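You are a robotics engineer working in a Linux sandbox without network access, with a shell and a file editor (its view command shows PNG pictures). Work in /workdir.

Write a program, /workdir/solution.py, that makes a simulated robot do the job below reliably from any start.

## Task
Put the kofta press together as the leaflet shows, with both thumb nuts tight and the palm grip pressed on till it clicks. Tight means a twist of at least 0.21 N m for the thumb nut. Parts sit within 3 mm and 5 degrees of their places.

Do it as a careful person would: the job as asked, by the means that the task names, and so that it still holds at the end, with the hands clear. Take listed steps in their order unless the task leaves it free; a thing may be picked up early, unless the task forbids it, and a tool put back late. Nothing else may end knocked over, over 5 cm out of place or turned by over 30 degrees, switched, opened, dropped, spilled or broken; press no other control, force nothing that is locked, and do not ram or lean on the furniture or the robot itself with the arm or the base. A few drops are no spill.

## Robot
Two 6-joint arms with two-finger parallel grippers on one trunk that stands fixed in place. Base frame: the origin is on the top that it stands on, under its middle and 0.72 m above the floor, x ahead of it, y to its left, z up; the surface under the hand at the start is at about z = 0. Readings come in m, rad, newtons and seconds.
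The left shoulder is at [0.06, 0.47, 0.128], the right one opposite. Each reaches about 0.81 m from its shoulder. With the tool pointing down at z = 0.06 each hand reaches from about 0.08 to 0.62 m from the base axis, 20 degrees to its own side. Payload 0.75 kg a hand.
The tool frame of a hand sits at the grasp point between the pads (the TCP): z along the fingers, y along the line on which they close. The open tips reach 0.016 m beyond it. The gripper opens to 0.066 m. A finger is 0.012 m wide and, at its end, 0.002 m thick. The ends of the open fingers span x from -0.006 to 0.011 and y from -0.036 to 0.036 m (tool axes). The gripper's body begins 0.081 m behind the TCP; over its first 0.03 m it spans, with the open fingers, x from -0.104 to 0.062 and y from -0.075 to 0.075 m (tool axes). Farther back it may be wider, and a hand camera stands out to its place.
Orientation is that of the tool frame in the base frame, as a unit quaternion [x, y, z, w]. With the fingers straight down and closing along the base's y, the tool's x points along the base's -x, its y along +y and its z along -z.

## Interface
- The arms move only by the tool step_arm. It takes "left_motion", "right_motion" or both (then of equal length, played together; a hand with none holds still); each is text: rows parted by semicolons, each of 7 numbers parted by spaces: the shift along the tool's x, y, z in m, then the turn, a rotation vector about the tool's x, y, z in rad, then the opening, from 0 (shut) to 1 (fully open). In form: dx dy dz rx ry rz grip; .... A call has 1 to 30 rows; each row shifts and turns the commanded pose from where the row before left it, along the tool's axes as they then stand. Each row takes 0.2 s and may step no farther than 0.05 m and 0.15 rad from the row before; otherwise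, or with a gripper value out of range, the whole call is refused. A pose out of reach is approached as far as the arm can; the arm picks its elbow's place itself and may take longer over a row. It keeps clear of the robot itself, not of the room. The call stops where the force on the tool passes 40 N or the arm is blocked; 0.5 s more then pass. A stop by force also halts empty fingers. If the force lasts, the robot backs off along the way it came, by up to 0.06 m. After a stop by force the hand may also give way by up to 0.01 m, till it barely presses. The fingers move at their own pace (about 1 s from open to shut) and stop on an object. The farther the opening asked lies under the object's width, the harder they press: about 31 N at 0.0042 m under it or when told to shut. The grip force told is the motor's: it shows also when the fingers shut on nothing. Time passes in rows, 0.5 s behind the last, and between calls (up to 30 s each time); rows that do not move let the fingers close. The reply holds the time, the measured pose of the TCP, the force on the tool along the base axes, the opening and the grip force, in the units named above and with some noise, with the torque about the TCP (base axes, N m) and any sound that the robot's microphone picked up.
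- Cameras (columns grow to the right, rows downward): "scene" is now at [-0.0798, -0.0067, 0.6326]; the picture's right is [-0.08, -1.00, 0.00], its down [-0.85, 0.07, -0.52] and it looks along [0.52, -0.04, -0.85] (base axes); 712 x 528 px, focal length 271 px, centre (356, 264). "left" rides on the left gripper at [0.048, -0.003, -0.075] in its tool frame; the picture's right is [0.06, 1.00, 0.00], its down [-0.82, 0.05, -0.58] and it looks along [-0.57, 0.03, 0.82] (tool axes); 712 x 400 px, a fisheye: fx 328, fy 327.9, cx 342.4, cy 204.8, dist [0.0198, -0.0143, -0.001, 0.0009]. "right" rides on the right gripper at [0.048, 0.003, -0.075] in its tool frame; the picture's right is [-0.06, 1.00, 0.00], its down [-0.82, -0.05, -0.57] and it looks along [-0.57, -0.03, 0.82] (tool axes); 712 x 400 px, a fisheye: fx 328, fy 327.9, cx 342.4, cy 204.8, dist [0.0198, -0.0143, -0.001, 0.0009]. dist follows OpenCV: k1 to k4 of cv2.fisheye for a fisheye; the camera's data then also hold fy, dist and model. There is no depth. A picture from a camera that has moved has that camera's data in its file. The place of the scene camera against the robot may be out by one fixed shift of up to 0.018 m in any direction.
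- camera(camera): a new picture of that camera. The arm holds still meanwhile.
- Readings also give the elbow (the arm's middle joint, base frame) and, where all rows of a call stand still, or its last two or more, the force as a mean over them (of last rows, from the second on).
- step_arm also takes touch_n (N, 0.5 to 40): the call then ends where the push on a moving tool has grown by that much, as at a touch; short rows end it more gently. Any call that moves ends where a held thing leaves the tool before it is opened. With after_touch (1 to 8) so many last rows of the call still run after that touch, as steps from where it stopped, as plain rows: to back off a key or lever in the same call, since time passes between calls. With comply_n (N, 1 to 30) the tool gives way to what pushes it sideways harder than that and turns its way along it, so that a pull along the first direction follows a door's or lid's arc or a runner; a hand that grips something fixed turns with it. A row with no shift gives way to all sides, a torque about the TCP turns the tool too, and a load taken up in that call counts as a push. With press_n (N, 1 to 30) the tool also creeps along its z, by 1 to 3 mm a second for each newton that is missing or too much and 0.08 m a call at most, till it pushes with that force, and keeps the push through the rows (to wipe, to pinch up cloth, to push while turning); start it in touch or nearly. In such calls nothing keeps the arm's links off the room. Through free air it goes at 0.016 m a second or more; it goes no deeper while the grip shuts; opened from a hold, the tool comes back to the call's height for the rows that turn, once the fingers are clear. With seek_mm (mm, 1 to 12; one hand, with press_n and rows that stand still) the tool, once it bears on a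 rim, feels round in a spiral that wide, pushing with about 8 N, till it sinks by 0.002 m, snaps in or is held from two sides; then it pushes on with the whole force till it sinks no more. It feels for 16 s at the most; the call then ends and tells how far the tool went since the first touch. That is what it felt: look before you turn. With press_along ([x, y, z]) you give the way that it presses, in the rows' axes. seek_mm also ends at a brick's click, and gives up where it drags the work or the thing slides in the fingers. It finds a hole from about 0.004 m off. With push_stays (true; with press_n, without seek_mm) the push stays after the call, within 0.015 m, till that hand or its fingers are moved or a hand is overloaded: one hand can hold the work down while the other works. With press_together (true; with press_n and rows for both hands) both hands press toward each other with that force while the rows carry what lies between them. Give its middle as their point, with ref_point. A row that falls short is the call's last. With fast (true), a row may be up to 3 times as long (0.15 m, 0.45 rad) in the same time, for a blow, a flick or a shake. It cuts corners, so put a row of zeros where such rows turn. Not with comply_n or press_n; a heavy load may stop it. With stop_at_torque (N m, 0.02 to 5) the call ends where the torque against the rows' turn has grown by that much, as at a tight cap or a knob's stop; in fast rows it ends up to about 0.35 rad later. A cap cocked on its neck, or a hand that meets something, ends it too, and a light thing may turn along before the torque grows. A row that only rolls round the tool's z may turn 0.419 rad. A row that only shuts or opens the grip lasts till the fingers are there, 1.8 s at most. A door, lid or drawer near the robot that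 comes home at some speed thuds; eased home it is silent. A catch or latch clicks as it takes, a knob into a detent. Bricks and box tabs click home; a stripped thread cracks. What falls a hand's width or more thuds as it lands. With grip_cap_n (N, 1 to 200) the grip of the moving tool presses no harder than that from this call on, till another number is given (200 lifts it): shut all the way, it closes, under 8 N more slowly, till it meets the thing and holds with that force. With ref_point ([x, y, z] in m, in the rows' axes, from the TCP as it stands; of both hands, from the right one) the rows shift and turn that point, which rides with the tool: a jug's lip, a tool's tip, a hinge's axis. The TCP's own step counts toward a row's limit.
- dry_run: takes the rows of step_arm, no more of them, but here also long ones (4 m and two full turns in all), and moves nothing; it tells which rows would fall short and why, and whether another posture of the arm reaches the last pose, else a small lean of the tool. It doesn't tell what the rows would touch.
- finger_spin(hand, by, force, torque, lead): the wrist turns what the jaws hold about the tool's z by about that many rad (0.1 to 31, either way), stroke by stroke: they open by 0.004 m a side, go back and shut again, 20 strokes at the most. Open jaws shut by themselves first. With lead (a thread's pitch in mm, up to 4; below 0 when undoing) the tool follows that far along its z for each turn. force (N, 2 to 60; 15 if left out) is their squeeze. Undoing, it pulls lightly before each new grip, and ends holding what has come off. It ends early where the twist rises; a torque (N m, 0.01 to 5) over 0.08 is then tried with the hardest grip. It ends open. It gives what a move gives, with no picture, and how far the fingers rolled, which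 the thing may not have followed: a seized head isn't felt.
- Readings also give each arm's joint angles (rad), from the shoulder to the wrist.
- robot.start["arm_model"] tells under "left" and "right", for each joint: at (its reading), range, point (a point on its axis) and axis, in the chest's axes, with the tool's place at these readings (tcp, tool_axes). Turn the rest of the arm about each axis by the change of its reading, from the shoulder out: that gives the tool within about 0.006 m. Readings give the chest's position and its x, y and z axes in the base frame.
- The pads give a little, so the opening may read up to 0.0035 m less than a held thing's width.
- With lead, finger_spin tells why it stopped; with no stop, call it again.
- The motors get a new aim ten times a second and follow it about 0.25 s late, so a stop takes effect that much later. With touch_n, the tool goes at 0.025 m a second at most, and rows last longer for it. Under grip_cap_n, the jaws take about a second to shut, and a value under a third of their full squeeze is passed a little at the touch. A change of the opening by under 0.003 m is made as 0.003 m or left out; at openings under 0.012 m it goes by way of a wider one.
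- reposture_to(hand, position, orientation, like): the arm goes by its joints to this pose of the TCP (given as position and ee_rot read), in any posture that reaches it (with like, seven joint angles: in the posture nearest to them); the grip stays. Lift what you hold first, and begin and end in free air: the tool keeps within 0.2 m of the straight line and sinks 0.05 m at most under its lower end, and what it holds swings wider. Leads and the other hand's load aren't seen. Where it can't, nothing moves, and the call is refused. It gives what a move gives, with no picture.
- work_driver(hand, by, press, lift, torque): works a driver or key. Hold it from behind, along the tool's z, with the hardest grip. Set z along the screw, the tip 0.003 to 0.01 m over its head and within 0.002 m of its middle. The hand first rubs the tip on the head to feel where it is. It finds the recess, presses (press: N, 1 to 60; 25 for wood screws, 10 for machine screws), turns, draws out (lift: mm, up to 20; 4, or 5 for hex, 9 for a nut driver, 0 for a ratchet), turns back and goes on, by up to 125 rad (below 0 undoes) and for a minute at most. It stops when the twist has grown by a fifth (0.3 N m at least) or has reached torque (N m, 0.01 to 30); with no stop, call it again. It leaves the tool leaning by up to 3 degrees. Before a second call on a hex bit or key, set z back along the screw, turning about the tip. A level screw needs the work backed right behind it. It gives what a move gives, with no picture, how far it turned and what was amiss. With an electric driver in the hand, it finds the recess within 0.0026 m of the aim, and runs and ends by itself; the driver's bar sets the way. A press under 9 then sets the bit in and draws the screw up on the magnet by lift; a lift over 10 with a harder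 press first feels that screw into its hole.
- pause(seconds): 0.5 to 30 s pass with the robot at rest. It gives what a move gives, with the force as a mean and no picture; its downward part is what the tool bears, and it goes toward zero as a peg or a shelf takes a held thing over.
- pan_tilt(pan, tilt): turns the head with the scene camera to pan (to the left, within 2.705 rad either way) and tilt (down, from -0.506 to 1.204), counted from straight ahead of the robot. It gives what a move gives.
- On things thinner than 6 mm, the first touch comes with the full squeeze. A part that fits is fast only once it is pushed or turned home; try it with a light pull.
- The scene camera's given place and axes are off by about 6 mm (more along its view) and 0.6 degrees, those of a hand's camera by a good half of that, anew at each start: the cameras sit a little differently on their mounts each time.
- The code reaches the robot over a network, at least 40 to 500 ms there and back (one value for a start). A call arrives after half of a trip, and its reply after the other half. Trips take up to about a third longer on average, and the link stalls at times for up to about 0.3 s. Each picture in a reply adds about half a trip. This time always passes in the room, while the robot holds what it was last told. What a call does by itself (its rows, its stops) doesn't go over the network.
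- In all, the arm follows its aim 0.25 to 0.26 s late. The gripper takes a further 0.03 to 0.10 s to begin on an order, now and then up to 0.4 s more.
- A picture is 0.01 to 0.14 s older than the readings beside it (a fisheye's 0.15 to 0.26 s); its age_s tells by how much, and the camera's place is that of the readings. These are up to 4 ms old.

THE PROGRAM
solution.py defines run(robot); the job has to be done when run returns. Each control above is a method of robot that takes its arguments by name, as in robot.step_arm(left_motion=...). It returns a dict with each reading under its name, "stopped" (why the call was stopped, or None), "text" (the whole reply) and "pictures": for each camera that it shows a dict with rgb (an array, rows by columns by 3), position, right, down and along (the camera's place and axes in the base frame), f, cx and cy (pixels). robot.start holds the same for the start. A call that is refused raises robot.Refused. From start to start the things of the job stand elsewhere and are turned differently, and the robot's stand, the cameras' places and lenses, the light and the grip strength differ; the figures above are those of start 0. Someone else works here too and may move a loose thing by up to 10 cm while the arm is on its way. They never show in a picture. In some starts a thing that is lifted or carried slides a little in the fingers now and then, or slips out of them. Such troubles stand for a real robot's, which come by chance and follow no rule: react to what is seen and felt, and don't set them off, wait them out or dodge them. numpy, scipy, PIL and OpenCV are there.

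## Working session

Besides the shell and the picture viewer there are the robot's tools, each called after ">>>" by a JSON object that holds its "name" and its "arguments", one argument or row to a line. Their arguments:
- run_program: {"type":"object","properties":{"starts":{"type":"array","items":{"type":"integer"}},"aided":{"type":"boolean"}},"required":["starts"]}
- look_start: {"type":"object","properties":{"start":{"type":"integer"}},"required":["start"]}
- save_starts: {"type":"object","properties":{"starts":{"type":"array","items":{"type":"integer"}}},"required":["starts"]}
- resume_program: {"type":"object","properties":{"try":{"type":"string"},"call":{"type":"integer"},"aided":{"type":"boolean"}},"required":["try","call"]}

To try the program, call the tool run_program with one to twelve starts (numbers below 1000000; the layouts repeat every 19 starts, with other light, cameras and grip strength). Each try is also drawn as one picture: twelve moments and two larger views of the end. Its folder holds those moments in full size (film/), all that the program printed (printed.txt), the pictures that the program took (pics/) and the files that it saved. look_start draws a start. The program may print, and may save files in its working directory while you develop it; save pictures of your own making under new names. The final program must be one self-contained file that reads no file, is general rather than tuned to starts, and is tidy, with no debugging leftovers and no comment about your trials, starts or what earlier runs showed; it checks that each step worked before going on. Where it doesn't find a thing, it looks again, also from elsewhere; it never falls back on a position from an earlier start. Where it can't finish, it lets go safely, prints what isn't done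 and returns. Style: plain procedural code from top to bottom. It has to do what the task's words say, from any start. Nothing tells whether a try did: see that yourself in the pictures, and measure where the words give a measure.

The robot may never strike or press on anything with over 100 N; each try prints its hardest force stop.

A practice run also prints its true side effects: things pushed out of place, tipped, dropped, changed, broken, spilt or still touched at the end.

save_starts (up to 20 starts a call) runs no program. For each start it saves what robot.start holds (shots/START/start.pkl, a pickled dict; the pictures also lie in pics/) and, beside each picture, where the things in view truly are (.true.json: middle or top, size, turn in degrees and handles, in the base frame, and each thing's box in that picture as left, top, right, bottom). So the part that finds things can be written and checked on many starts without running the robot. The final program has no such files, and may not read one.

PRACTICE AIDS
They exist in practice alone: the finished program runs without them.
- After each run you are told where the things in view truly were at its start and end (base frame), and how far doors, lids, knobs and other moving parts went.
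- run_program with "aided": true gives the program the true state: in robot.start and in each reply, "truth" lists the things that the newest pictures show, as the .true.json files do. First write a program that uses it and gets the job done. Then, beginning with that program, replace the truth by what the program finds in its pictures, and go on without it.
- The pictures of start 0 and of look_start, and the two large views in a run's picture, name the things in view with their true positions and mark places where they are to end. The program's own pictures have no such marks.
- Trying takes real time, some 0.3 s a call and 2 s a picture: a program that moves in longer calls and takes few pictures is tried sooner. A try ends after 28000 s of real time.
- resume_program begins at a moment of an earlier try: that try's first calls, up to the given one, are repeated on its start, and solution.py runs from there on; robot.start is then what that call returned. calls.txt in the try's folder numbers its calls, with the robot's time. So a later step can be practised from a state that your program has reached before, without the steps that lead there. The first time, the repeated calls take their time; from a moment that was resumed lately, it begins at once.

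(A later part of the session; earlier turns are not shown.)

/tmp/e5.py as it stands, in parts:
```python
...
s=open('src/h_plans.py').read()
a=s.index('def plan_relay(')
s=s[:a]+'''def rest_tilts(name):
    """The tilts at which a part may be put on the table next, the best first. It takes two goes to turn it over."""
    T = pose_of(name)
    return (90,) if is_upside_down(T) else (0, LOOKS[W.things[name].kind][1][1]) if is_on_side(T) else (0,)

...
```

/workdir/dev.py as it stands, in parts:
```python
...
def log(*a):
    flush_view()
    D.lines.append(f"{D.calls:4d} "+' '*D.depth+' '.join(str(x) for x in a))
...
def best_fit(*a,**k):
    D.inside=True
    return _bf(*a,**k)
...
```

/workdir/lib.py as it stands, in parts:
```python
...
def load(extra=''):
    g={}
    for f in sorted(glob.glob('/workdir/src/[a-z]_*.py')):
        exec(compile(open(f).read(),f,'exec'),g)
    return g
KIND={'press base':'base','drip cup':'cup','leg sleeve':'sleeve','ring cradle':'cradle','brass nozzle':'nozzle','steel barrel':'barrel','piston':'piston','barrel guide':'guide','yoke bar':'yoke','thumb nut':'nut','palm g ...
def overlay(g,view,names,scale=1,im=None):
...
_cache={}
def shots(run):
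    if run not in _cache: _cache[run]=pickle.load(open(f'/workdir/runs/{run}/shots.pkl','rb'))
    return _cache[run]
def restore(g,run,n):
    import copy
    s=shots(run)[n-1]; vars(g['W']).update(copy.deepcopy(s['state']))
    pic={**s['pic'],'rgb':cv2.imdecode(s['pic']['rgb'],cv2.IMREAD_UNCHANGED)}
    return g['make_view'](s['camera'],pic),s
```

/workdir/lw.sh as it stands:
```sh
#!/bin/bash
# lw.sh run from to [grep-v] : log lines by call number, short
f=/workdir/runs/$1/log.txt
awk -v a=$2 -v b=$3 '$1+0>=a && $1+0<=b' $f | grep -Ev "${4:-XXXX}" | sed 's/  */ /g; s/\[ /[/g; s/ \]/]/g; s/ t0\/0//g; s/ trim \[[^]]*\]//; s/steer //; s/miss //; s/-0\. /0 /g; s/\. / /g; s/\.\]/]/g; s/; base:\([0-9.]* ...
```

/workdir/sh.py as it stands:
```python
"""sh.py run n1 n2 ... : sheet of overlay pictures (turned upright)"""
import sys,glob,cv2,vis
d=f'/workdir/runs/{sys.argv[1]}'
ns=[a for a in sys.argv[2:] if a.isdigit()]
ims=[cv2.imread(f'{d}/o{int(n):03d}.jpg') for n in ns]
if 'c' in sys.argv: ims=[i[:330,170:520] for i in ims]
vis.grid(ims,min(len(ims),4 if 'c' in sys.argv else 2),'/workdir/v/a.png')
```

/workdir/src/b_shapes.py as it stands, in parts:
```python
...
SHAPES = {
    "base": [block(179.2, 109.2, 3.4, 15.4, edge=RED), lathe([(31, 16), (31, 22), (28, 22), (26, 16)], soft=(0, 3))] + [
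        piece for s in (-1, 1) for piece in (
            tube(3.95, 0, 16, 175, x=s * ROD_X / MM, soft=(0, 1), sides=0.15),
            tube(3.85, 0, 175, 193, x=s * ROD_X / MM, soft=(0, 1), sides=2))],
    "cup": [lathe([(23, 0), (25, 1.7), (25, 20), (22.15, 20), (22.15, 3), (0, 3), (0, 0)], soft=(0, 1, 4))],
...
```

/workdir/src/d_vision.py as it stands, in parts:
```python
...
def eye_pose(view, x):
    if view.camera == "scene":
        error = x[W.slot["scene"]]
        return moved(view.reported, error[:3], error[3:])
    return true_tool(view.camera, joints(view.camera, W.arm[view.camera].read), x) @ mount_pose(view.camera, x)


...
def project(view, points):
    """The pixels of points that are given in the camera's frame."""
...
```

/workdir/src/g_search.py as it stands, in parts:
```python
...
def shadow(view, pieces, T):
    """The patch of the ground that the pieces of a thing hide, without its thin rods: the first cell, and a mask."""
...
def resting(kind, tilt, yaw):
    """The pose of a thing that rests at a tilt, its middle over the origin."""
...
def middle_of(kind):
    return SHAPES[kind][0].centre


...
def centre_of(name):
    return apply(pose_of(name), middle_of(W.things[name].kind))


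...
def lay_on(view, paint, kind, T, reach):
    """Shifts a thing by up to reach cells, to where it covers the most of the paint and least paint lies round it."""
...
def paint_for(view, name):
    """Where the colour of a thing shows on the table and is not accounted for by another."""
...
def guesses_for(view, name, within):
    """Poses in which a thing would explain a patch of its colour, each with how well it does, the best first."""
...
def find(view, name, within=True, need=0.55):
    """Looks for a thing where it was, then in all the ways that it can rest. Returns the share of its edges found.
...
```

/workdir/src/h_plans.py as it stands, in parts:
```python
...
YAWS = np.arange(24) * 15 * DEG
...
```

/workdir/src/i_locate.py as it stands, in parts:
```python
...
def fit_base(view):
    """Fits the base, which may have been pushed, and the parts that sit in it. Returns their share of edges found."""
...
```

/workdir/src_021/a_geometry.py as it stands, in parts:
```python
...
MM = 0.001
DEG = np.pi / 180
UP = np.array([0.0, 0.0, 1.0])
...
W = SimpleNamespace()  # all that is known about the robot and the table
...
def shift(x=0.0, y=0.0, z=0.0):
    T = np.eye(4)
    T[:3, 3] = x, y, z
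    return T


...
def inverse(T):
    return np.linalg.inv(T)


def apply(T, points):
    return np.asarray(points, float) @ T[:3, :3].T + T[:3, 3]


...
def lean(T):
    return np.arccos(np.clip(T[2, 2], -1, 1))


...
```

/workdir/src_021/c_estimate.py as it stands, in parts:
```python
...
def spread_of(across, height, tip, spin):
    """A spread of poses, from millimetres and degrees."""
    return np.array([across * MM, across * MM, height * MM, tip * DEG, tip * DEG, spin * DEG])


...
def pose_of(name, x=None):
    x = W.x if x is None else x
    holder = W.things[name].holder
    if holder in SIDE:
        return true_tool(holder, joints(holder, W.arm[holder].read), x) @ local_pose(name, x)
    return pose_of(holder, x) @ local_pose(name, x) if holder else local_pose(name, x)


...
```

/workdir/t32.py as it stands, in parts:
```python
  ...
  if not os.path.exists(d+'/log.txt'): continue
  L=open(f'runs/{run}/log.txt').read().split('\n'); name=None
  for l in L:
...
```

```bash
cd /workdir; n=$(grep -n "TEST DROP at" runs/023_start39/log.txt | head -1 | awk '{print $2}'); ./lw.sh 023_start39 $((n-3)) $((n+45)) "steer|travel" 170 | head -32
```

```text
 94 grip 0 -> 48.6 27.9N
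 96 pic 29 right cup:0.92 e[-6 -3 1] t0/1 L[-0.1 0 0 -0.1 0 0]; base:0.83
 96 SET_DOWN right
 97 TEST DROP at [0.2 0 0.2]
 97 >> step_arm []
 97 TROUBLE the right arm was stopped on its way: TEST DROP
 97 TROUBLE the right arm was stopped on its way: TEST DROP
 97 RECOVER 
 100 grip 0 -> 0.0 21.2N
 101 grip 12 -> 12.2 0.1N
 102 LOCATE_BASE 
 104 pic 30 right base:0.82 e[-8 -4 0]; cup:0.67 e[142 -158 14] t3/0 L[-3.7 -1.8 -2 1.9 -2.5 0];
 104 REVIEW_TABLE 
 107 pic 31 scene base:0.84 e[-8 -4 0];
 107 ASSEMBLE cup
 107 ASSEMBLE sleeve
 107 LOCATE sleeve
 110 pic 32 left base:0.60 e[-8 -4 0]; sleeve:0.88 e[-5 -3 0];
 110 PICK sleeve right tilt 30 q=[1.1 0.7 1.2 0 0.7 0.1] cpu 55 real 421
 115 pic 33 right sleeve:0.85 e[-5 -3 0];
 118 pic 34 right sleeve:0.83 e[-6 -3 0];
 122 grip 0 -> 18.2 27.9N
 124 pic 35 right sleeve:0.92 e[-6 -4 0] t1/1 L[-0.1 0 -0.1 0 0.1 0.1];
 124 SET_DOWN right
 126 pic 36 right sleeve:0.92 e[-7 -5 -1] t1/1 L[-0.1 0 0.1 0 0.1 0]; base:0.81
 129 pic 37 right sleeve:0.91 e[-7 -5 0] t0/1 L[-0.1 -0.1 0 0 0.1 0.1]; base:0.94
 131 pic 38 right sleeve:0.93 e[-7 -5 0] L[-0.1 -0.1 0 0 0.1 0]; base:0.84
 131 LOWER right
```

```bash
cd /workdir && grep -E "TROUBLE|PICK|SET_DOWN|ASSEMBLE|DROP" runs/023_start51/log.txt | uniq | cut -c1-100 | sed 's/  */ /g' | head -60
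```

```text
 0 DROPS ['sleeve 2', 'barrel', 'cradle', 'nozzle']
 98 ASSEMBLE cup
 101 PICK cup right tilt 0 q=[ 0. -0.3 2.6 0. 0.8 -0. ] cpu 45 real 405
 103 TROUBLE the cup is not where it was
 103 TROUBLE the cup is not where it was
 108 ASSEMBLE cup
 110 PICK cup right tilt 0 q=[-0.3 -0.2 2.5 0. 0.8 -0. ] cpu 50 real 431
 121 SET_DOWN right
 181 ASSEMBLE sleeve
 185 PICK sleeve left tilt 50 q=[-0.1 0. 2.5 1.1 0.8 -2.3] cpu 61 real 594
 196 SET_DOWN left
 263 ASSEMBLE sleeve 2
 309 TROUBLE no hand can take the sleeve 2
 314 ASSEMBLE sleeve 2
 363 PICK sleeve 2 right tilt 50 q=[1.8 0.2 2.3 0. 1.5 0. ] cpu 105 real 1063
 367 TROUBLE the sleeve 2 is not where it was
 367 TROUBLE the sleeve 2 is not where it was
 374 ASSEMBLE sleeve 2
 384 TROUBLE no hand can take the sleeve 2
 390 ASSEMBLE sleeve 2
 435 TROUBLE no hand can take the sleeve 2
 440 ASSEMBLE sleeve 2
 469 TROUBLE no hand can take the sleeve 2
 475 ASSEMBLE sleeve 2
 478 PICK sleeve 2 left tilt 50 q=[ 0.7 0.6 1.6 0.4 1.5 -2.6] cpu 177 real 1474
 489 SET_DOWN left
 490 TEST DROP at [0.2 0. 0.1]
 490 TROUBLE the left arm was stopped on its way: TEST DROP
 490 TROUBLE the left arm was stopped on its way: TEST DROP
```

```bash
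cd /workdir && ./lw.sh 023_start51 130 313 "steer|travel|REVIEW_TABLE" 150 | grep -v " scene base:[0-9.]*$" | head -48; python sh.py 023_start39 30 31
```

```text
 131 pic 44 right cup:0.94 e[11 8 1] L[0.1 0.1 -0.2 0 -0.1 -0]; base:0.76
 134 pic 45 right cup:0.96 e[10 9 1] L[0.1 0.1 -0.2 -0.1 0 -0]; base:0.80
 134 LOWER right
 140 pic 46 right cup:0.82 e[10 8 2] t1/2 L[0.5 -0.1 -1 0.4 -0.8 0]; base:0.80
 142 pic 47 right cup:0.94 e[10 9 1] t1/1 L[-0.2 0 -0.4 0.2 -1.9 0]; base:0.77
 144 pic 48 right cup:0.94 e[10 9 1] L[-0.2 0 -0.4 0.3 -1.9 0]; base:0.78
 146 pic 49 right cup:0.94 e[10 9 1] L[-0.2 0 -0.4 0.2 -1.8 0]; base:0.74
 156 pic 50 right cup:0.79 e[10 9 2] t0/2 L[1 0.1 -1.6 0.4 -1.2 0]; base:0.76
 158 pic 51 right cup:0.86 e[10 9 1] t1/2 L[-0.2 -0.1 -0.6 0.3 -2.4 0]; base:0.76
 160 pic 52 right cup:0.95 e[10 9 1] t1/2 L[-0.1 0 0.1 0.5 -1 0.1]; base:0.76
 162 pic 53 right cup:0.95 e[10 9 2] t1/1 L[-0.1 0 0.1 0.5 -1 0.1]; base:0.77
 174 pic 54 right cup:0.96 e[10 9 1] t3/3 L[-0.6 -0.2 0 1.3 -3.7 0.2]; base:0.78
 174 LET_GO right
 175 grip 66 -> 65.6 0.1N
 177 pic 55 right base:0.79 e[10 9 0]; cup:0.96 e[10 10 1] t1/0 L[0.2 -0.2 1.3 -0.2 -0.4 -0];
 181 ASSEMBLE sleeve
 181 LOCATE sleeve
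 185 pic 56 left sleeve:0.00 e[-4 8 1] t90/90; sleeve:0.69 e[-4 8 1] t90/90; sleeve:0.00 e[-4 8 1] t90/90;
 185 PICK sleeve left tilt 50 q=[-0.1 0 2.5 1.1 0.8 -2.3] cpu 61 real 594
 187 pic 57 left base:0.73 e[10 10 0]; sleeve:0.81 e[-4 9 1] t90/90;
 190 pic 58 left base:0.65 e[10 10 0]; sleeve:0.81 e[-4 9 1] t90/90;
 194 grip 0 -> 17.6 33.0N
 196 pic 59 left sleeve:0.78 e[-4 9 1] t90/90 L[0 -0.1 0.2 0 0.2 0.2]; base:0.74
 196 SET_DOWN left
 200 pic 60 left sleeve:0.82 e[8 8 2] t1/1 L[0 0 0.4 0 0.3 -0]; base:0.73
 203 pic 61 left sleeve:0.84 e[8 8 1] t0/1 L[0.1 0.1 0.3 0 0.3 -0.1]; base:0.72
 207 pic 62 left sleeve:0.84 e[8 8 0] L[0 0 0.4 0 0.3 -0]; base:0.74
 207 LOWER left
 256 pic 63 left sleeve:0.79 e[9 8 1] L[0.2 -0.2 -0.2 0 0.4 0.3]; base:0.89
 256 LET_GO left
 257 grip 36 -> 35.6 0.1N
 259 pic 64 left base:0.91 e[9 10 0]; sleeve:0.78 e[8 8 0] L[0.7 0.3 0.3 0.2 -0.2 0];
 263 ASSEMBLE sleeve 2
 263 LOCATE sleeve 2
 266 pic 65 left base:0.73 e[10 10 0]; sleeve 2:0.00 e[-149 -319 -16]; sleeve 2:0.00 e[-149 -319 -16]; sleeve 2:0.00 e[-135 -340 -31] t90/0;
 271 pic 66 right base:0.86 e[10 10 0]; sleeve 2:0.00 e[-134 -340 -31] t90/0; sleeve 2:0.00 e[-134 -340 -31] t90/0; sleeve 2:0.00 e[-198 -232 -16];
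 271 SWEEP_FOR sleeve 2
 275 pic 67 left sleeve 2:none;
 278 pic 68 left sleeve 2:none; sleeve 2:0.00 e[-29 17 16] t0/90;
 283 pic 69 right sleeve 2:none; sleeve 2:0.00 e[57 -269 -31] t90/0;
 287 pic 70 left sleeve 2:none; sleeve 2:0.00 e[-1 8 1] t90/90;
 290 pic 71 right sleeve 2:none; sleeve 2:0.00 e[-30 -258 -16];
 294 pic 72 left 
 296 pic 73 left 
 299 pic 74 right 
 302 pic 75 left 
 305 pic 76 right sleeve 2:none; sleeve 2:0.00 e[8 -171 -31] t90/0;
 307 pic 77 scene base:0.88 e[10 10 0]; sleeve 2:none;
```

View /workdir/v/a.png

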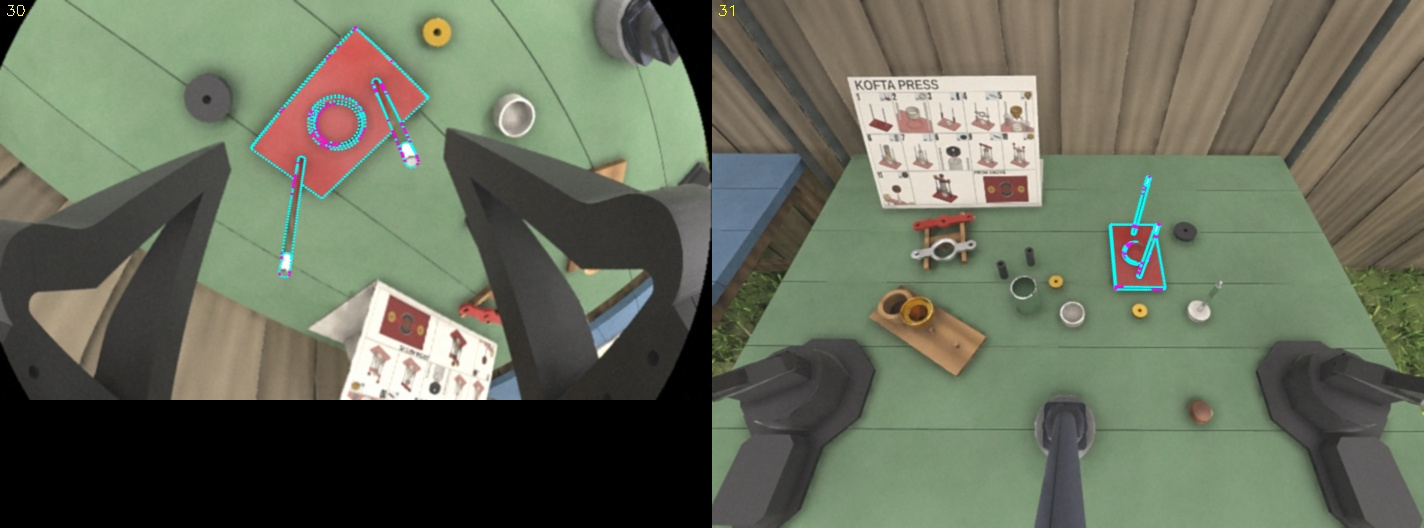

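```bash
cd /workdir && grep -E "sleeve 2" runs/023_start51/log.txt | head -12 | sed 's/  */ /g' | grep -o "^ *[0-9]* pic [0-9]* [a-z]*\|sleeve 2[^;]*;\|LOCATE.*\|SWEEP.*" | tr '\n' ' ' | cut -c1-1200; python - <<'E'
import cv2,pickle,numpy as np
S=pickle.load(open('/workdir/runs/023_start51/shots.pkl','rb'))
im=lambda n:cv2.imdecode(S[n-1]['pic']['rgb'],1)[:,:,::-1]
cv2.imwrite('/workdir/v/a.png',np.hstack([cv2.resize(im(1)[130:330,100:356],None,fx=2,fy=2,interpolation=cv2.INTER_CUBIC),im(70)]))
E
```

```text
 6 pic 1 scene sleeve 2:none; LOCATE sleeve 2  36 pic 13 right sleeve 2:0.00 e[-121 -579 16] t0/90; sleeve 2:0.00 e[-121 -579 16] t0/90; sleeve 2:0.00 e[-219 -488 16] t0/90;  39 pic 14 right sleeve 2:0.00 e[-219 -489 16] t0/90; sleeve 2:0.00 e[-219 -489 16] t0/90; sleeve 2:0.00 e[ -96 -594 16] t0/90; SWEEP_FOR sleeve 2  47 pic 16 left sleeve 2:none; sleeve 2:0.00 e[-29 19 16] t0/90;  52 pic 17 right sleeve 2:none; sleeve 2:0.00 e[ 97 -530 1] t90/90;  56 pic 18 left sleeve 2:none; sleeve 2:0.00 e[-1 6 1] t90/90;  59 pic 19 right sleeve 2:none; sleeve 2:0.00 e[ 9 -517 16] t0/90;  74 pic 24 right sleeve 2:none; sleeve 2:0.00 e[ 50 -433 1] t90/90;  76 pic 25 scene sleeve 2:none; 
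```

View /workdir/v/a.png

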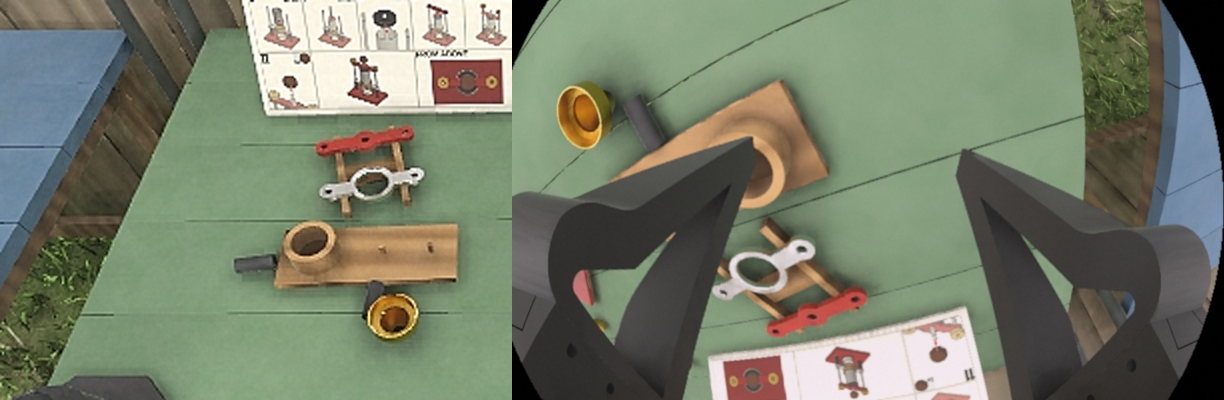

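```bash
cd /workdir && cat > t34.py <<'E'
import sys,numpy as np
from lib import *
g=load(); W=g['W']; globals().update({k:v for k,v in g.items() if k[0]!='_'})
tiles=[]
for a in sys.argv[1:]:
    run,n,name=a.split(':'); v,s=restore(g,run,int(n)); W.things.pop(name,None); kind=name.split()[0]
    tr=[t for t in s['truth'] if KIND[t['name']]==kind]; print(a,[(t['centre'],t['tilt'],t['yaw']) for t in tr])
    gs=guesses_for(v,name,True)[:4]; keep=W.x,W.P,W.things,W.slot
    for k,(sc,T) in enumerate(gs):
        W.x,W.P,W.things,W.slot=keep
        sh=best_fit(v,name,[(0,(T,spread_of(5,.3,.1,3)))],0.01)
        print('  %.2f'%sc,np.round(apply(T,middle_of(kind)),3),'t%.0f'%(lean(T)/DEG),'-> %.2f'%sh)
        if k==0 and sh:
            im=overlay(g,v,[name],3); p=project(v,apply(inverse(eye_pose(v,W.x)),centre_of(name)))*3
            tiles.append(cv2.getRectSubPix(im,(330,300),tuple(map(float,p))))
if tiles: cv2.imwrite('v/a.png',np.hstack(tiles))
E
export OMP_NUM_THREADS=1; python t34.py "023_start51:70:sleeve 2" "023_start51:18:sleeve 2" "023_start51:77:sleeve 2"; ./lw.sh 023_start51 305 310 steer; ./lw.sh 023_start51 359 386 "steer|travel" 170
```

```text
023_start51:70:sleeve 2 [([0.263, 0.17, 0.009], 90, -93.0), ([0.305, -0.089, 0.041], 0, -131.0)]
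  0.76 [0.262 0.178 0.01 ] t90 -> 0.54
  0.38 [0.272 0.204 0.025] t0 -> 0.23
023_start51:18:sleeve 2 [([0.263, 0.17, 0.009], 90, -93.0), ([0.321, 0.335, 0.009], 90, 9.0)]
  0.74 [0.262 0.176 0.01 ] t90 -> 0.52
  0.39 [0.273 0.202 0.025] t0 -> 0.22
023_start51:77:sleeve 2 [([0.263, 0.17, 0.009], 90, -93.0), ([0.305, -0.089, 0.041], 0, -131.0)]
  0.58 [ 0.155 -0.409  0.025] t0 -> 0.31
  0.58 [ 0.155 -0.409  0.025] t0 -> 0.31
  0.43 [ 0.169 -0.434  0.01 ] t90 -> 0.38
  0.43 [ 0.169 -0.434  0.01 ] t90 -> 0.38
 305 pic 76 right sleeve 2:none; sleeve 2:0.00 e[8 -171 -31] t90/0;
 305 REVIEW_TABLE 
 306 travel right [270 -560 340] tilt 10 [0 1.4 7.6]
 307 pic 77 scene base:0.88 e[10 10 0]; sleeve 2:none;
 308 travel right [192.7 -516.6 252.2] tilt 0 [1.5 -0.1 1.9]
 309 pic 78 right sleeve 2:0.00 e[-150 -320 -16]; sleeve 2:0.00 e[-150 -320 -16]; sleeve 2:0.00 e[-130 -361 -16];
 309 TROUBLE no hand can take the sleeve 2
 309 RECOVER 
 359 pic 91 right sleeve 2:none; sleeve 2:0.00 e[10 -171 -31] t90/0;
 359 REVIEW_TABLE 
 361 pic 92 scene base:0.88 e[10 10 0]; sleeve 2:none;
 363 pic 93 right sleeve 2:0.00 e[-150 -320 -16]; sleeve 2:0.00 e[-150 -320 -16]; sleeve 2:0.00 e[-285 -245 -16];
 363 PICK sleeve 2 right tilt 50 q=[1.8 0.2 2.3 0 1.5 0] cpu 105 real 1063
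 367 pic 94 right sleeve 2:0.00 e[-285 -245 -16];
 367 TROUBLE the sleeve 2 is not where it was
 367 TROUBLE the sleeve 2 is not where it was
 367 RECOVER 
 370 REVIEW_TABLE 
 374 pic 95 scene base:0.88 e[10 10 0]; sleeve 2:0.00 e[-285 -245 -16]; sleeve 2:0.00 e[-285 -245 -16];
 374 ASSEMBLE sleeve 2
 374 LOCATE sleeve 2
 378 pic 96 left sleeve 2:0.00 e[-150 -320 -16]; sleeve 2:0.00 e[-150 -320 -16]; sleeve 2:0.00 e[-153 -531 -31] t90/0;
 384 pic 97 right sleeve 2:0.00 e[-153 -531 -31] t90/0; sleeve 2:0.56 e[-204 -471 -16]; sleeve 2:0.00 e[-204 -471 -16];
 384 TROUBLE no hand can take the sleeve 2
 384 RECOVER 
```

View /workdir/v/a.png

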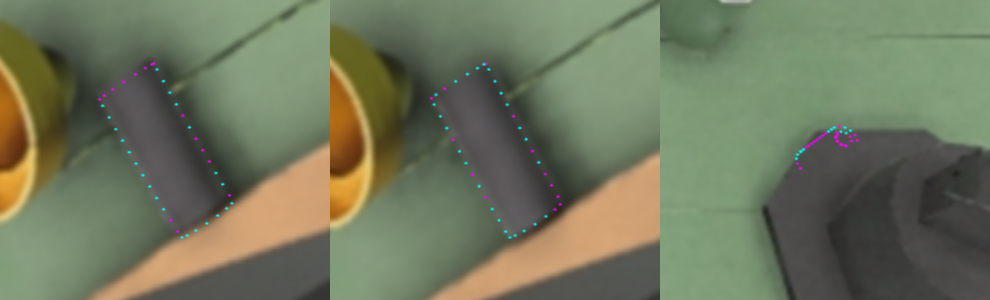

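```bash
cd /workdir && cat > last.py <<'E'
"""last.py RUN:name ... : the last hand picture that shows a thing, cropped, with truth"""
import sys,numpy as np
from lib import *
tiles=[]
for a in sys.argv[1:]:
    run,name,*k=a.split(':'); L=open(f'runs/{run}/log.txt').read().split('\n'); import re
    ns=[int(m.group(1)) for l in L if (m:=re.search(r'pic (\d+) (left|right).* '+name+':',l))]
    n=int(k[0]) if k else ns[-1]; s=shots(run)[n-1]
    print(a,n,[(t['centre'],t['tilt'],t['yaw']) for t in s['truth'] if KIND[t['name']]==name.split()[0]],[re.sub(' +',' ',l)[-70:] for l in L if f'pic {n} ' in l])
    tiles.append(cv2.imread(f'runs/{run}/o{n:03d}.jpg')[:400,110:600])
k=min(len(tiles),3); tiles+=[0*tiles[0]]*(-len(tiles)%k)
cv2.imwrite('v/a.png',np.vstack([np.hstack(tiles[i:i+k]) for i in range(0,len(tiles),k)]))
E
python last.py "023_start43:sleeve 2" 023_start40:yoke 023_start52:cup; n=$(grep "TEST DROP at" runs/023_start41/log.txt | tail -1 | awk '{print $1}'); ./lw.sh 023_start41 $((n-16)) $((n+30)) "steer|travel" 130 | head -22
```

```text
023_start43:sleeve 2 66 [([0.487, 0.261, 0.009], 90, -108.0), ([0.337, 0.083, 0.041], 0, 78.0)] ['0] t0/0; sleeve 2:0.00 e[6 2 1] t90/90; sleeve 2:0.76 e[6 1 1] t90/90;']
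023_start40:yoke 150 [] [' 705 pic 150 left base:0.72; yoke:0.87;']
023_start52:cup 48 [([0.217, -0.109, 0.01], 0, 140.0)] ['4 0] t0/0; cup:0.67 e[130 5 11] t10/0 L[ -4.6 5.5 -10.1 7.7 6.5 -1.1];']
 946 grip 42 -> 41.6 0.0N
 947 tight nut 2 (0.485, np.float64(0.145))
 947 CLICK_GRIP 
 947 ASSEMBLE grip
 947 LOCATE grip
 950 pic 178 right grip:0.84 e[-4 5 0]; grip:0.84 e[-4 5 0];
 950 PICK grip right tilt 20 q=[0.2 0.7 1.2 0 0.9 -0.1] cpu 218 real 3439
 952 pic 179 right grip:0.80 e[-4 4 0];
 955 pic 180 right grip:0.80 e[-4 4 0];
 959 grip 0 -> 36.8 33.0N
 961 pic 181 right grip:0.83 e[-4 4 0] t1/1 L[-0.3 0.1 0.5 0 0.2 0];
 961 SET_DOWN right
 962 TEST DROP at [0.3 -0.1 0.3]
 962 >> step_arm ['heard: thud, thud']
 962 TROUBLE the right arm was stopped on its way: TEST DROP
 962 TROUBLE the right arm was stopped on its way: TEST DROP
 962 TROUBLE the right arm was stopped on its way: TEST DROP
 962 RECOVER 
 963 >> step_arm ['heard: thud']
 964 >> step_arm ['heard: thud']
 965 grip 0 -> 0.0 25.9N
 966 grip 12 -> 12.2 0.0N
```

View /workdir/v/a.png

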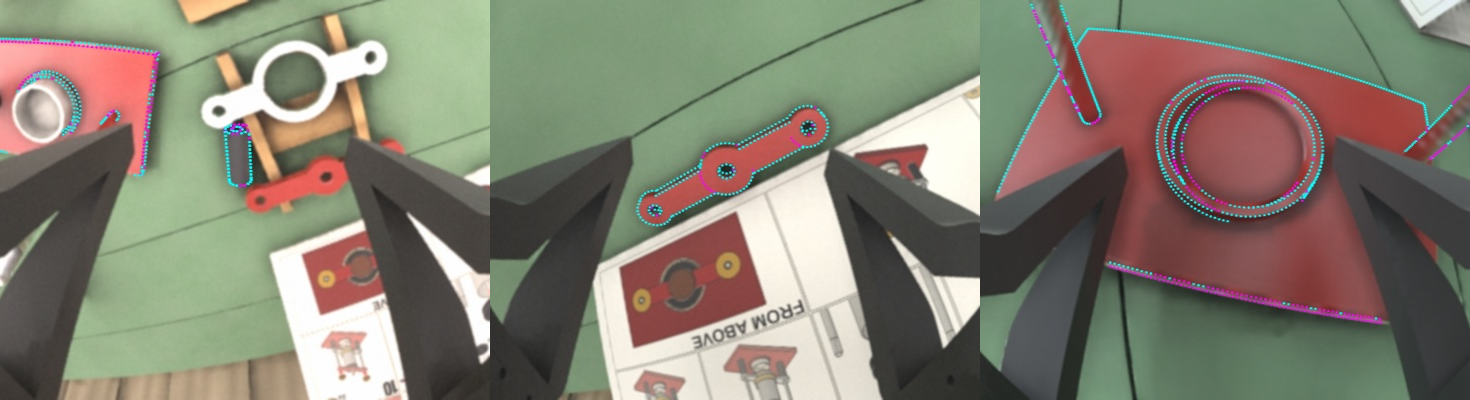

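```bash
cd /workdir && grep -E "tight |RUN_DOWN|TROUBLE the nuts" runs/023_start45/log.txt | sed 's/np.float64//; s/  */ /g' | cut -c1-60 | tr '\n' ';'; echo; n=$(grep "passed its limit" runs/023_start39/log.txt | head -1 | awk '{print $1}'); ./lw.sh 023_start39 $((n-7)) $n XXX 130 | head -9; echo; ./lw.sh 023_start51 208 255 XXX 70 | awk 'NR%6==1'; echo; for n in $(grep "TROUBLE the barrel" runs/023_start38/log.txt | awk '{print $1}' | uniq); do ./lw.sh 023_start38 $((n-5)) $n "steer|travel|TROUBLE|RECOVER" 190; done
```

```text
 920 RUN_DOWN nut; 976 RUN_DOWN nut 2;1079 tight nut 2 (0.295, (1.191851851851852));1118 tight nut (0.265, (1.4881481481481482));1136 tight nut 2 (0.42000000000000004, (0.4961111111111111));1167 tight nut (0.305, (0.4533333333333333));1184 tight nut 2 (0.395, (0.5059259259259259));1208 tight nut (0.28500000000000003, (0.24222222222222217));1241 tight nut 2 (0.395, (1.3407407407407408));1256 tight nut (0.42, (0.17462962962962963));1294 tight nut 2 (0.365, (0.6622222222222224));1316 tight nut (0.405, (0.4033333333333332));1334 tight nut 2 (0.225, (0.5185185185185185));1351 tight nut (0.405, (0.365));1369 tight nut 2 (0.43000000000000005, (0.5701851851851852));1388 tight nut (0.39, (0.4831481481481482));
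 249 pic 55 left cradle:0.73 e[-6 -2 1] t3/3 L[0.5 0.1 -0.7 -0.9 4.9 -0.3]; base:0.78
 250 z=22.6 [-2.1 3.1 -14.4 1.5 0.4 -0.3] F [-1 -3 17]
 251 z=21.6 [-1.9 3.3 -15.2 1.6 0.8 -0.2] F [-2 6 27]
 252 z=20.6 [-2 3.4 -16 1.7 0.7 -0.1] F [-2 6 33]
 253 z=20.1 [-2.1 3.6 -16.6 1.9 0.6 -0.1] F [-4 10 34]
 254 z=19.6 [-2 3.5 -16.9 1.9 0.6 -0] F [-2 5 39]
 255 z=19.1 [-2.1 3.8 -17.4 1.6 0.6 0.1] F [-4 11 31]
 256 >> step_arm ['stopped in row 5 (left hand): the force on the tool passed its limit at 46 N (the readings are from after the s
 256 TROUBLE the left arm was stopped: stopped in row 5 (left hand): the force on the tool passed its limit at 46 N (the readings 

 208 z=237.1 [0.7 -1.2 0.1 0 -0.1 -0.2] F [1 -2 0]
 214 z=208.1 [0.1 -0.5 -5.8 0 0.2 0.1] F [2 -3 2]
 220 z=185.5 [-0.3 -0.8 -4.1 0.4 -0.1 -0.1] F [0 -2 3]
 226 z=161.5 [0.3 -0.8 -5.9 0.2 0.2 0.1] F [1 -1 2]
 232 z=137.7 [-0.2 -0.9 -3.8 0.4 0.3 -0.1] F [0 -2 2]
 238 z=112.5 [-1.5 -0.1 -3.1 0.3 0.1 0.1] F [1 0 2]
 244 z=89.4 [-2.2 -0.9 -5.8 0.6 0.2 -0.5] F [2 -3 2]
 250 z=66.6 [-3.3 -1.3 -4.4 0.5 0.2 -0.2] F [-2 3 1]

 439 pic 106 right barrel:0.00 e[344 449 14] t0/90; barrel:0.00 e[344 449 14] t0/90; barrel:0.00 e[281 420 14] t0/90;
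 439 PICK barrel left tilt 50 q=[0.8 0.8 1.1 -0.9 1 -1.6] cpu 145 real 1148
 444 pic 107 left barrel:0.00 e[281 420 14] t0/90;
 496 pic 122 right barrel:0.00 e[344 449 14] t0/90; barrel:0.00 e[344 449 14] t0/90; barrel:0.00 e[278 416 14] t0/90;
 496 PICK barrel left tilt 40 q=[0.7 0.7 1.1 -0.6 0.8 -2.1] cpu 173 real 1338
 501 pic 123 left barrel:0.00 e[278 416 14] t0/90;
```

```bash
cd /workdir && cat tw.sh; ./tw.sh 023_start45 1040 400 | cut -c1-330 | head -14; grep "grip 0 " runs/023_start45/log.txt | awk '$1>1040 && $1<1400' | awk '{printf "%s %s; ",$5,$6}'
```

```text
#!/bin/bash
# tw.sh RUN from count : twist/opening readings of the tightening strokes
grep -E "TIGHTEN|tight |twist|grip 0 " runs/$1/log.txt | grep -v roll | sed -n '/TIGHTEN/,$p' | awk '{ if ($2=="twist") printf "%s/%s ", $3, $NF; else if ($2=="TIGHTEN") printf "\n%s %s%s: ", $1,$3,$4; else if ($2=="grip") printf "[%s] ", $5 }' | sed 's/0\././g; s/2\.\([0-9]\) /20.\1 /g' | tail -n +$((${2:-1}+1)) | head -${3:-10} | cut -c1-${4:-330}; echo

28.1 12.7N; 28.1 25.8N; 28.7 25.7N; 29.0 25.5N; 27.8 25.6N; 29.0 25.8N; 28.4 26.4N; 29.0 26.1N; 27.0 25.6N; 29.0 26.4N; 27.0 25.9N; 28.7 26.1N; 28.1 26.6N; 29.0 26.0N; 28.7 26.1N; 
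```

```bash
cd /workdir && ./tw.sh 023_start45 1 11 260
```

```text
1047 nut2: [28.1] .02/27.3 .13/27.0 .12/27.0 .18/27.0 .22/27.0 .21/27.0 .22/27.0 .19/27.0 .26/27.0 .21/27.0 .29/27.0 .27/27.3 .29/27.3 .3/27.3 .27/27.5 .25/27.8 .28/27.8 .27/27.8 .26/27.3 .09/24.4 
1079 nut: [28.7] .06/28.4 .13/28.4 .13/28.4 .11/28.4 .2/28.4 .19/28.4 .16/28.4 .15/28.4 .19/28.4 .18/28.4 .15/28.4 .19/28.4 .21/28.4 .25/28.4 .28/28.4 .2/28.4 .21/28.7 .23/28.7 .12/28.1 .03/27.3 .16/26.7 .2/26.4 .22/26.4 .21/25.8 .24/25.8 .18/25.5 -.12/220.6 
1118 nut2: [29.0] .05/28.7 -.07/27.8 .14/27.0 .39/27.0 .45/27.0 
1136 nut: [27.8] .22/27.8 .25/27.8 .27/27.8 .24/27.8 .29/27.8 .32/27.8 .25/27.8 .24/27.8 .27/28.1 .29/28.1 .26/28.4 .27/28.4 .07/28.1 .08/27.5 .11/26.4 .22/26.1 .26/26.1 .28/25.5 .24/25.2 
1167 nut2: [29.0] -.05/28.7 .03/27.8 .09/27.0 .37/27.0 .42/27.0 
1184 nut: [28.4] .27/28.7 .28/28.7 .29/28.7 .25/28.7 .09/28.4 .02/27.5 .09/26.7 .25/26.4 .24/26.4 .18/25.8 .16/25.5 -.08/21.5 
1208 nut2: [29.0] .05/29.0 -.08/28.1 -.01/27.0 .26/27.0 .37/27.3 .3/27.5 .41/27.5 .34/27.8 .36/28.1 .32/28.1 .38/28.4 .34/28.4 .33/28.7 .32/28.7 .3/28.7 .0/27.8 .0/27.3 .12/26.4 .21/26.4 .17/26.1 .62/26.1 
1241 nut: [27.0] .36/27.3 .41/27.3 .43/27.3 
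1262 nut2: [29.0] .23/29.0 .13/29.0 -.08/28.1 -.08/27.3 .27/27.0 .36/27.3 .36/27.3 .36/27.5 .37/27.8 .25/28.1 .32/28.1 .3/28.4 .24/28.4 .0/28.1 .04/27.8 .01/26.7 .14/26.4 .11/25.8 -.1/23.2 
1294 nut: [27.0] .23/27.0 .39/27.3 .37/27.3 .37/27.3 .37/27.3 .32/27.5 .37/27.5 .35/27.5 .37/27.8 .44/27.8 
1316 nut2: [28.7] .13/28.4 .0/27.0 .2/26.4 .22/26.4 .23/25.8 -.2/21.5 
```

```bash
cd /workdir && n=$(grep "TEST DROP at" runs/023_start38/log.txt | head -1 | awk '{print $1}'); ./lw.sh 023_start38 $n 560 "steer|travel|TROUBLE|RECOVER|grip|REVIEW" 400 | grep -o "^ *[0-9]* pic [0-9]* [a-z]*\|barrel:[^;]*;$\|SWEEP\|PICK.*q" | tr '\n' ' ' | sed 's/barrel://g; s/  */ /g' | cut -c1-1500; python - <<'E'
import cv2,pickle,numpy as np,re
S=pickle.load(open('/workdir/runs/023_start38/shots.pkl','rb'))
im=lambda n:cv2.imdecode(S[n-1]['pic']['rgb'],1)[:,:,::-1]
n=[s['n'] for s in S if s['camera']=='scene' and 85<s['n']<110][0]; print(n,[t for t in S[n-1]['truth'] if 'steel' in t['name']])
cv2.imwrite('/workdir/v/a.png',im(n)[120:480])
E
```

```text
 391 pic 91 left none; 394 pic 92 scene none; 397 pic 93 right 0.00 e[276 412 14] t0/90; 402 pic 94 left 0.00 e[292 442 14] t0/90; SWEEP 404 pic 95 left 0.00 e[-3 66 14] t0/90; 407 pic 96 left none; 412 pic 97 right 0.00 e[-71 -2 14] t0/90; 416 pic 98 left 419 pic 99 right 0.00 e[1 -15 14] t0/90; 423 pic 100 left 0.00 e[323 448 14] t0/90; 425 pic 101 left none; 428 pic 102 right 431 pic 103 left 434 pic 104 right 0.00 e[-25 -80 14] t0/90; 436 pic 105 scene none; 439 pic 106 right 0.00 e[281 420 14] t0/90; PICK barrel left tilt 50 q 444 pic 107 left 0.00 e[281 420 14] t0/90; 451 pic 108 scene 0.00 e[281 420 14] t0/90; 454 pic 109 right 0.00 e[280 417 14] t0/90; 459 pic 110 left 0.00 e[294 443 14] t0/90; SWEEP 461 pic 111 left 0.00 e[-7 106 14]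 t0/90; 464 pic 112 left none; 469 pic 113 right 0.00 e[-71 -1 14] t0/90; 473 pic 114 left 476 pic 115 right 0.00 e[1 -13 14] t0/90; 480 pic 116 left 0.00 e[325 448 14] t0/90; 482 pic 117 left none; 485 pic 118 right none; 488 pic 119 left none; 491 pic 120 right 0.00 e[-27 -79 14] t0/90; 493 pic 121 scene none; 496 pic 122 right 0.00 e[278 416 14] t0/90; PICK barrel left tilt 40 q 501 pic 123 left 0.00 e[278 416 14] t0/90; 507 pic 124 scene 0.00 e[278 416 14] t0/90; 510 pic 125 right 0.00 e[277 414 14] t0/90; 515 pic 126 left 0.00 e[292 442 14] t0/90; SWEEP 517 pic 127 left 0.00 e[-7 105 14] t0/90; 520 pic 128 left none; 525 pic 129 right 0.84 e[-5 1 0] t90/90; 527 pic 130 right 0.00 e[-6 1 0] t90/90; PICK barrel right tilt 50 q 530 pic 
92 [{'name': 'steel barrel', 'centre': [0.308, -0.308, 0.026], 'size': [0.051, 0.051, 0.08], 'yaw': -57.0, 'tilt': 90, 'foot_top_z': [-0.008, 0.059]}]
```

View /workdir/v/a.png

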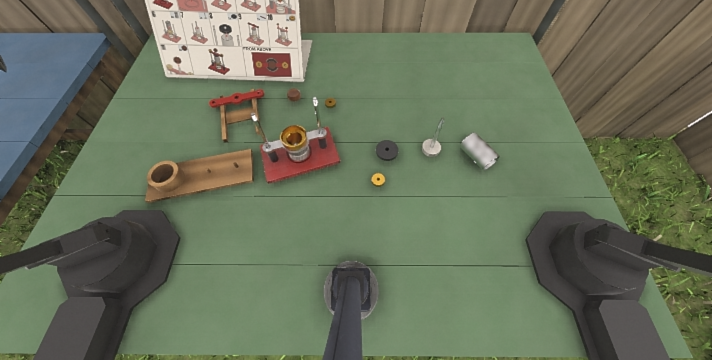

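```bash
cd /workdir && cat > mk_drops.py <<'E'
"""collects the first scene picture and the first close picture after each drop or slip"""
import sys,re,glob,os,numpy as np
from lib import *
import lib
out=[]
for d in sorted(sum([glob.glob(f'runs/{p}_start*') for p in sys.argv[1:]],[])):
    run=os.path.basename(d); L=open(d+'/log.txt').read().split('\n'); lib._cache.clear(); S=shots(run); name=None; want=[]
    for l in L:
        m=re.search(r'PICK (.*) (left|right) tilt',l)
        if m: name=m.group(1)
        if 'TEST DROP at' in l or ('>>' in l and 'left the tool' in l): want=['base','scene']; lost=name
        m=re.search(r' pic (\d+) (\w+)',l)
        if m and want and (want[0]=='base' or m.group(2)=='scene'):
            s=dict(S[int(m.group(1))-1]); s['lost']=lost; s['what']=want.pop(0); s['run']=run; out.append(s)
os.makedirs('runs/drops',exist_ok=True); pickle.dump(out,open('runs/drops/shots.pkl','wb')); print(len(out))
E
cat > t35.py <<'E'
"""searches from scratch for the dropped part in the scene picture"""
import sys,time,numpy as np
from lib import *
g=load(); W=g['W']; globals().update({k:v for k,v in g.items() if k[0]!='_'})
HALF=dict(cup=10,sleeve=25,cradle=4,nozzle=22,barrel=40,piston=66,guide=8.5,yoke=4,nut=7,grip=13.5)
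S=shots('drops'); res=[]
for i,s in enumerate(S):
    if s['what']!='scene' or i//2%2!=int(sys.argv[1]): continue
    v,s=restore(g,'drops',i+1); name=s['lost']; kind=name.split()[0]; W.things.pop(name,None); W.disproved=[]; fit_base(v)
    ts=[t for t in s['truth'] if KIND[t['name']]==kind]
    ts=[t for t in ts if not any(o!=name and th.kind==kind and np.linalg.norm(apply(pose_of(o),UP*HALF[kind]*MM)-t['centre'])<0.03 for o,th in W.things.items())]
    sh=find(v,name); tag=f"{i+1}:{kind}"
    if not ts: res.append(tag+f" unseen({sh:.2f})"); continue
    if not sh: res.append(tag+f" MISSED t{ts[0]['tilt']} {ts[0]['centre']}"); continue
    e=np.linalg.norm((apply(pose_of(name),UP*HALF[kind]*MM)-ts[0]['centre'])[:2])/MM; t=lean(pose_of(name))/DEG
    res.append(tag+f" {sh:.2f}"+(f" t{t:.0f}/{ts[0]['tilt']}" if abs(t-ts[0]['tilt'])>5 else '')+(f" OFF{e:.0f} {ts[0]['centre']}" if e>30 else ''))
print('; '.join(res))
E
export OMP_NUM_THREADS=1; python mk_drops.py 023 && (python t35.py 0 > a.txt 2>&1 & python t35.py 1 > b.txt 2>&1; wait); cat a.txt b.txt; python t34.py 023_start38:92:barrel 023_start38:99:barrel
```

```text
96
2:barrel 0.01 t0/90 OFF563 [0.308, -0.308, 0.026]; 6:guide 0.77; 10:cup 0.85; 14:yoke 0.82; 22:sleeve 0.74; 26:guide 0.80 t0/180; 30:sleeve 0.93; 34:nozzle 0.86; 38:nut 0.74 t0/90; 42:grip unseen(0.01); 46:guide 0.92; 50:nut 0.83; 54:sleeve 0.81; 58:nozzle 0.63; 62:nut MISSED t0 [0.171, -0.026, 0.182]; 66:barrel 0.01 t0/90; 70:yoke 0.91; 77:cradle 0.94; 81:barrel 0.01 t0/90 OFF216 [0.372, -0.342, 0.026]; 86:sleeve 0.74; 90:nut 0.90; 94:sleeve 0.89
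4:piston 0.83; 8:yoke 0.80; 12:guide 0.89; 16:nut unseen(0.88); 20:grip 0.61 t0/51; 24:cradle 0.93; 28:yoke unseen(0.79); 32:cradle 0.93 t0/10; 36:nut 0.97; 40:nut 0.99; 44:sleeve 0.01; 48:yoke 0.81 t0/14; 52:sleeve 0.63; 56:cradle unseen(0.94); 60:nut 0.94 t0/180; 68:piston 0.74; 72:nut 0.91; 75:sleeve 0.98; 79:cradle 0.90; 83:nut 0.73 t180/90; 88:cradle 0.94; 92:grip 0.88; 96:cup 0.95
023_start38:92:barrel [([0.308, -0.308, 0.026], 90, -57.0)]
  0.48 [0.651 0.139 0.04 ] t0 -> 0.20
  0.48 [0.649 0.14  0.04 ] t0 -> 0.16
  0.45 [ 0.295 -0.274  0.04 ] t0 -> 0.08
  0.41 [0.149 0.379 0.04 ] t0 -> 0.10
023_start38:99:barrel [([0.308, -0.308, 0.026], 90, -57.0)]
  0.46 [ 0.309 -0.323  0.04 ] t0 -> 0.13
  0.36 [ 0.309 -0.318  0.026] t90 -> 0.34
  0.18 [0.677 0.096 0.026] t90 -> 0.22
  0.16 [ 0.194 -0.068  0.04 ] t0 -> 0.12
```

```bash
cd /workdir && cat > t36.py <<'E'
import sys,numpy as np
from lib import *
g=load(); W=g['W']; globals().update({k:v for k,v in g.items() if k[0]!='_'})
tiles=[]
for a in sys.argv[1:]:
    run,n=a.split(':'); v,s=restore(g,run,int(n)); W.things.pop('barrel',None); fit_base(v)
    t=[t for t in s['truth'] if KIND[t['name']]=='barrel'][0]; b=[q for q in s['truth'] if q['name']=='press base']
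    c=np.array(t['centre'])*[1,1,0]+((pose_of('base')[:3,3]-b[0]['centre'])*[1,1,0] if b else 0); paint=paint_for(v,'barrel'); keep=W.x,W.P,W.things,W.slot; R=[]
    for yaw in YAWS[:12]:
        W.x,W.P,W.things,W.slot=keep; T=shift(*c)@resting('barrel',90,yaw)
        sc,T2=lay_on(v,paint,'barrel',T,8)
        R.append((sc,best_fit(v,'barrel',[(0,(T2,spread_of(5,.3,.1,3)))],0.01),T2))
    print(a,' '.join('%.2f/%.2f'%r[:2] for r in R))
    W.x,W.P,W.things,W.slot=keep; best_fit(v,'barrel',[(0,(max(R,key=lambda r:r[1])[2],spread_of(5,.3,.1,3)))],0.01)
    k=3 if v.camera=='scene' else 1.5
    im=overlay(g,v,['barrel'],k); p=project(v,apply(inverse(eye_pose(v,W.x)),centre_of('barrel')))*k
    low,mask=shadow(v,SHAPES['barrel'],pose_of('barrel')); cc=low+np.array(mask.shape)/2
    pp=cv2.resize(cv2.getRectSubPix(paint,(70,70),(float(cc[1]),float(cc[0]))),(210,210))
    tiles.append(np.vstack([cv2.getRectSubPix(im,(210,210),tuple(map(float,p))),np.dstack([(255*pp).astype(np.uint8)]*3)]))
cv2.imwrite('v/a.png',np.hstack(tiles))
E
OMP_NUM_THREADS=1 python t36.py drops:2 drops:66 drops:81 023_start38:97 023_start38:99 023_start38:129
```

```text
drops:2 0.49/0.30 0.48/0.46 0.47/0.41 0.45/0.54 0.46/0.42 0.46/0.35 0.45/0.27 0.43/0.31 0.38/0.14 0.41/0.23 0.44/0.21 0.48/0.28
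drops:66 0.43/0.27 0.44/0.13 0.45/0.18 0.46/0.20 0.48/0.29 0.50/0.60 0.50/0.35 0.48/0.23 0.48/0.21 0.47/0.23 0.44/0.16 0.43/0.25
drops:81 0.44/0.47 0.48/0.28 0.50/0.18 0.51/0.25 0.53/0.20 0.49/0.24 0.45/0.31 0.44/0.18 0.45/0.27 0.46/0.37 0.43/0.41 0.43/0.85
023_start38:97 0.49/0.15 0.48/0.37 0.49/0.82 0.47/0.82 0.44/0.31 0.44/0.22 0.44/0.22 0.42/0.15 0.39/0.18 0.38/0.15 0.39/0.18 0.44/0.16
023_start38:99 0.47/0.10 0.49/0.41 0.50/0.65 0.51/0.31 0.48/0.22 0.47/0.14 0.45/0.10 0.42/0.10 0.44/0.18 0.46/0.17 0.47/0.07 0.47/0.14
023_start38:129 0.49/0.16 0.49/0.37 0.49/0.84 0.46/0.50 0.43/0.29 0.44/0.24 0.44/0.22 0.41/0.13 0.38/0.22 0.37/0.17 0.39/0.13 0.44/0.17
```

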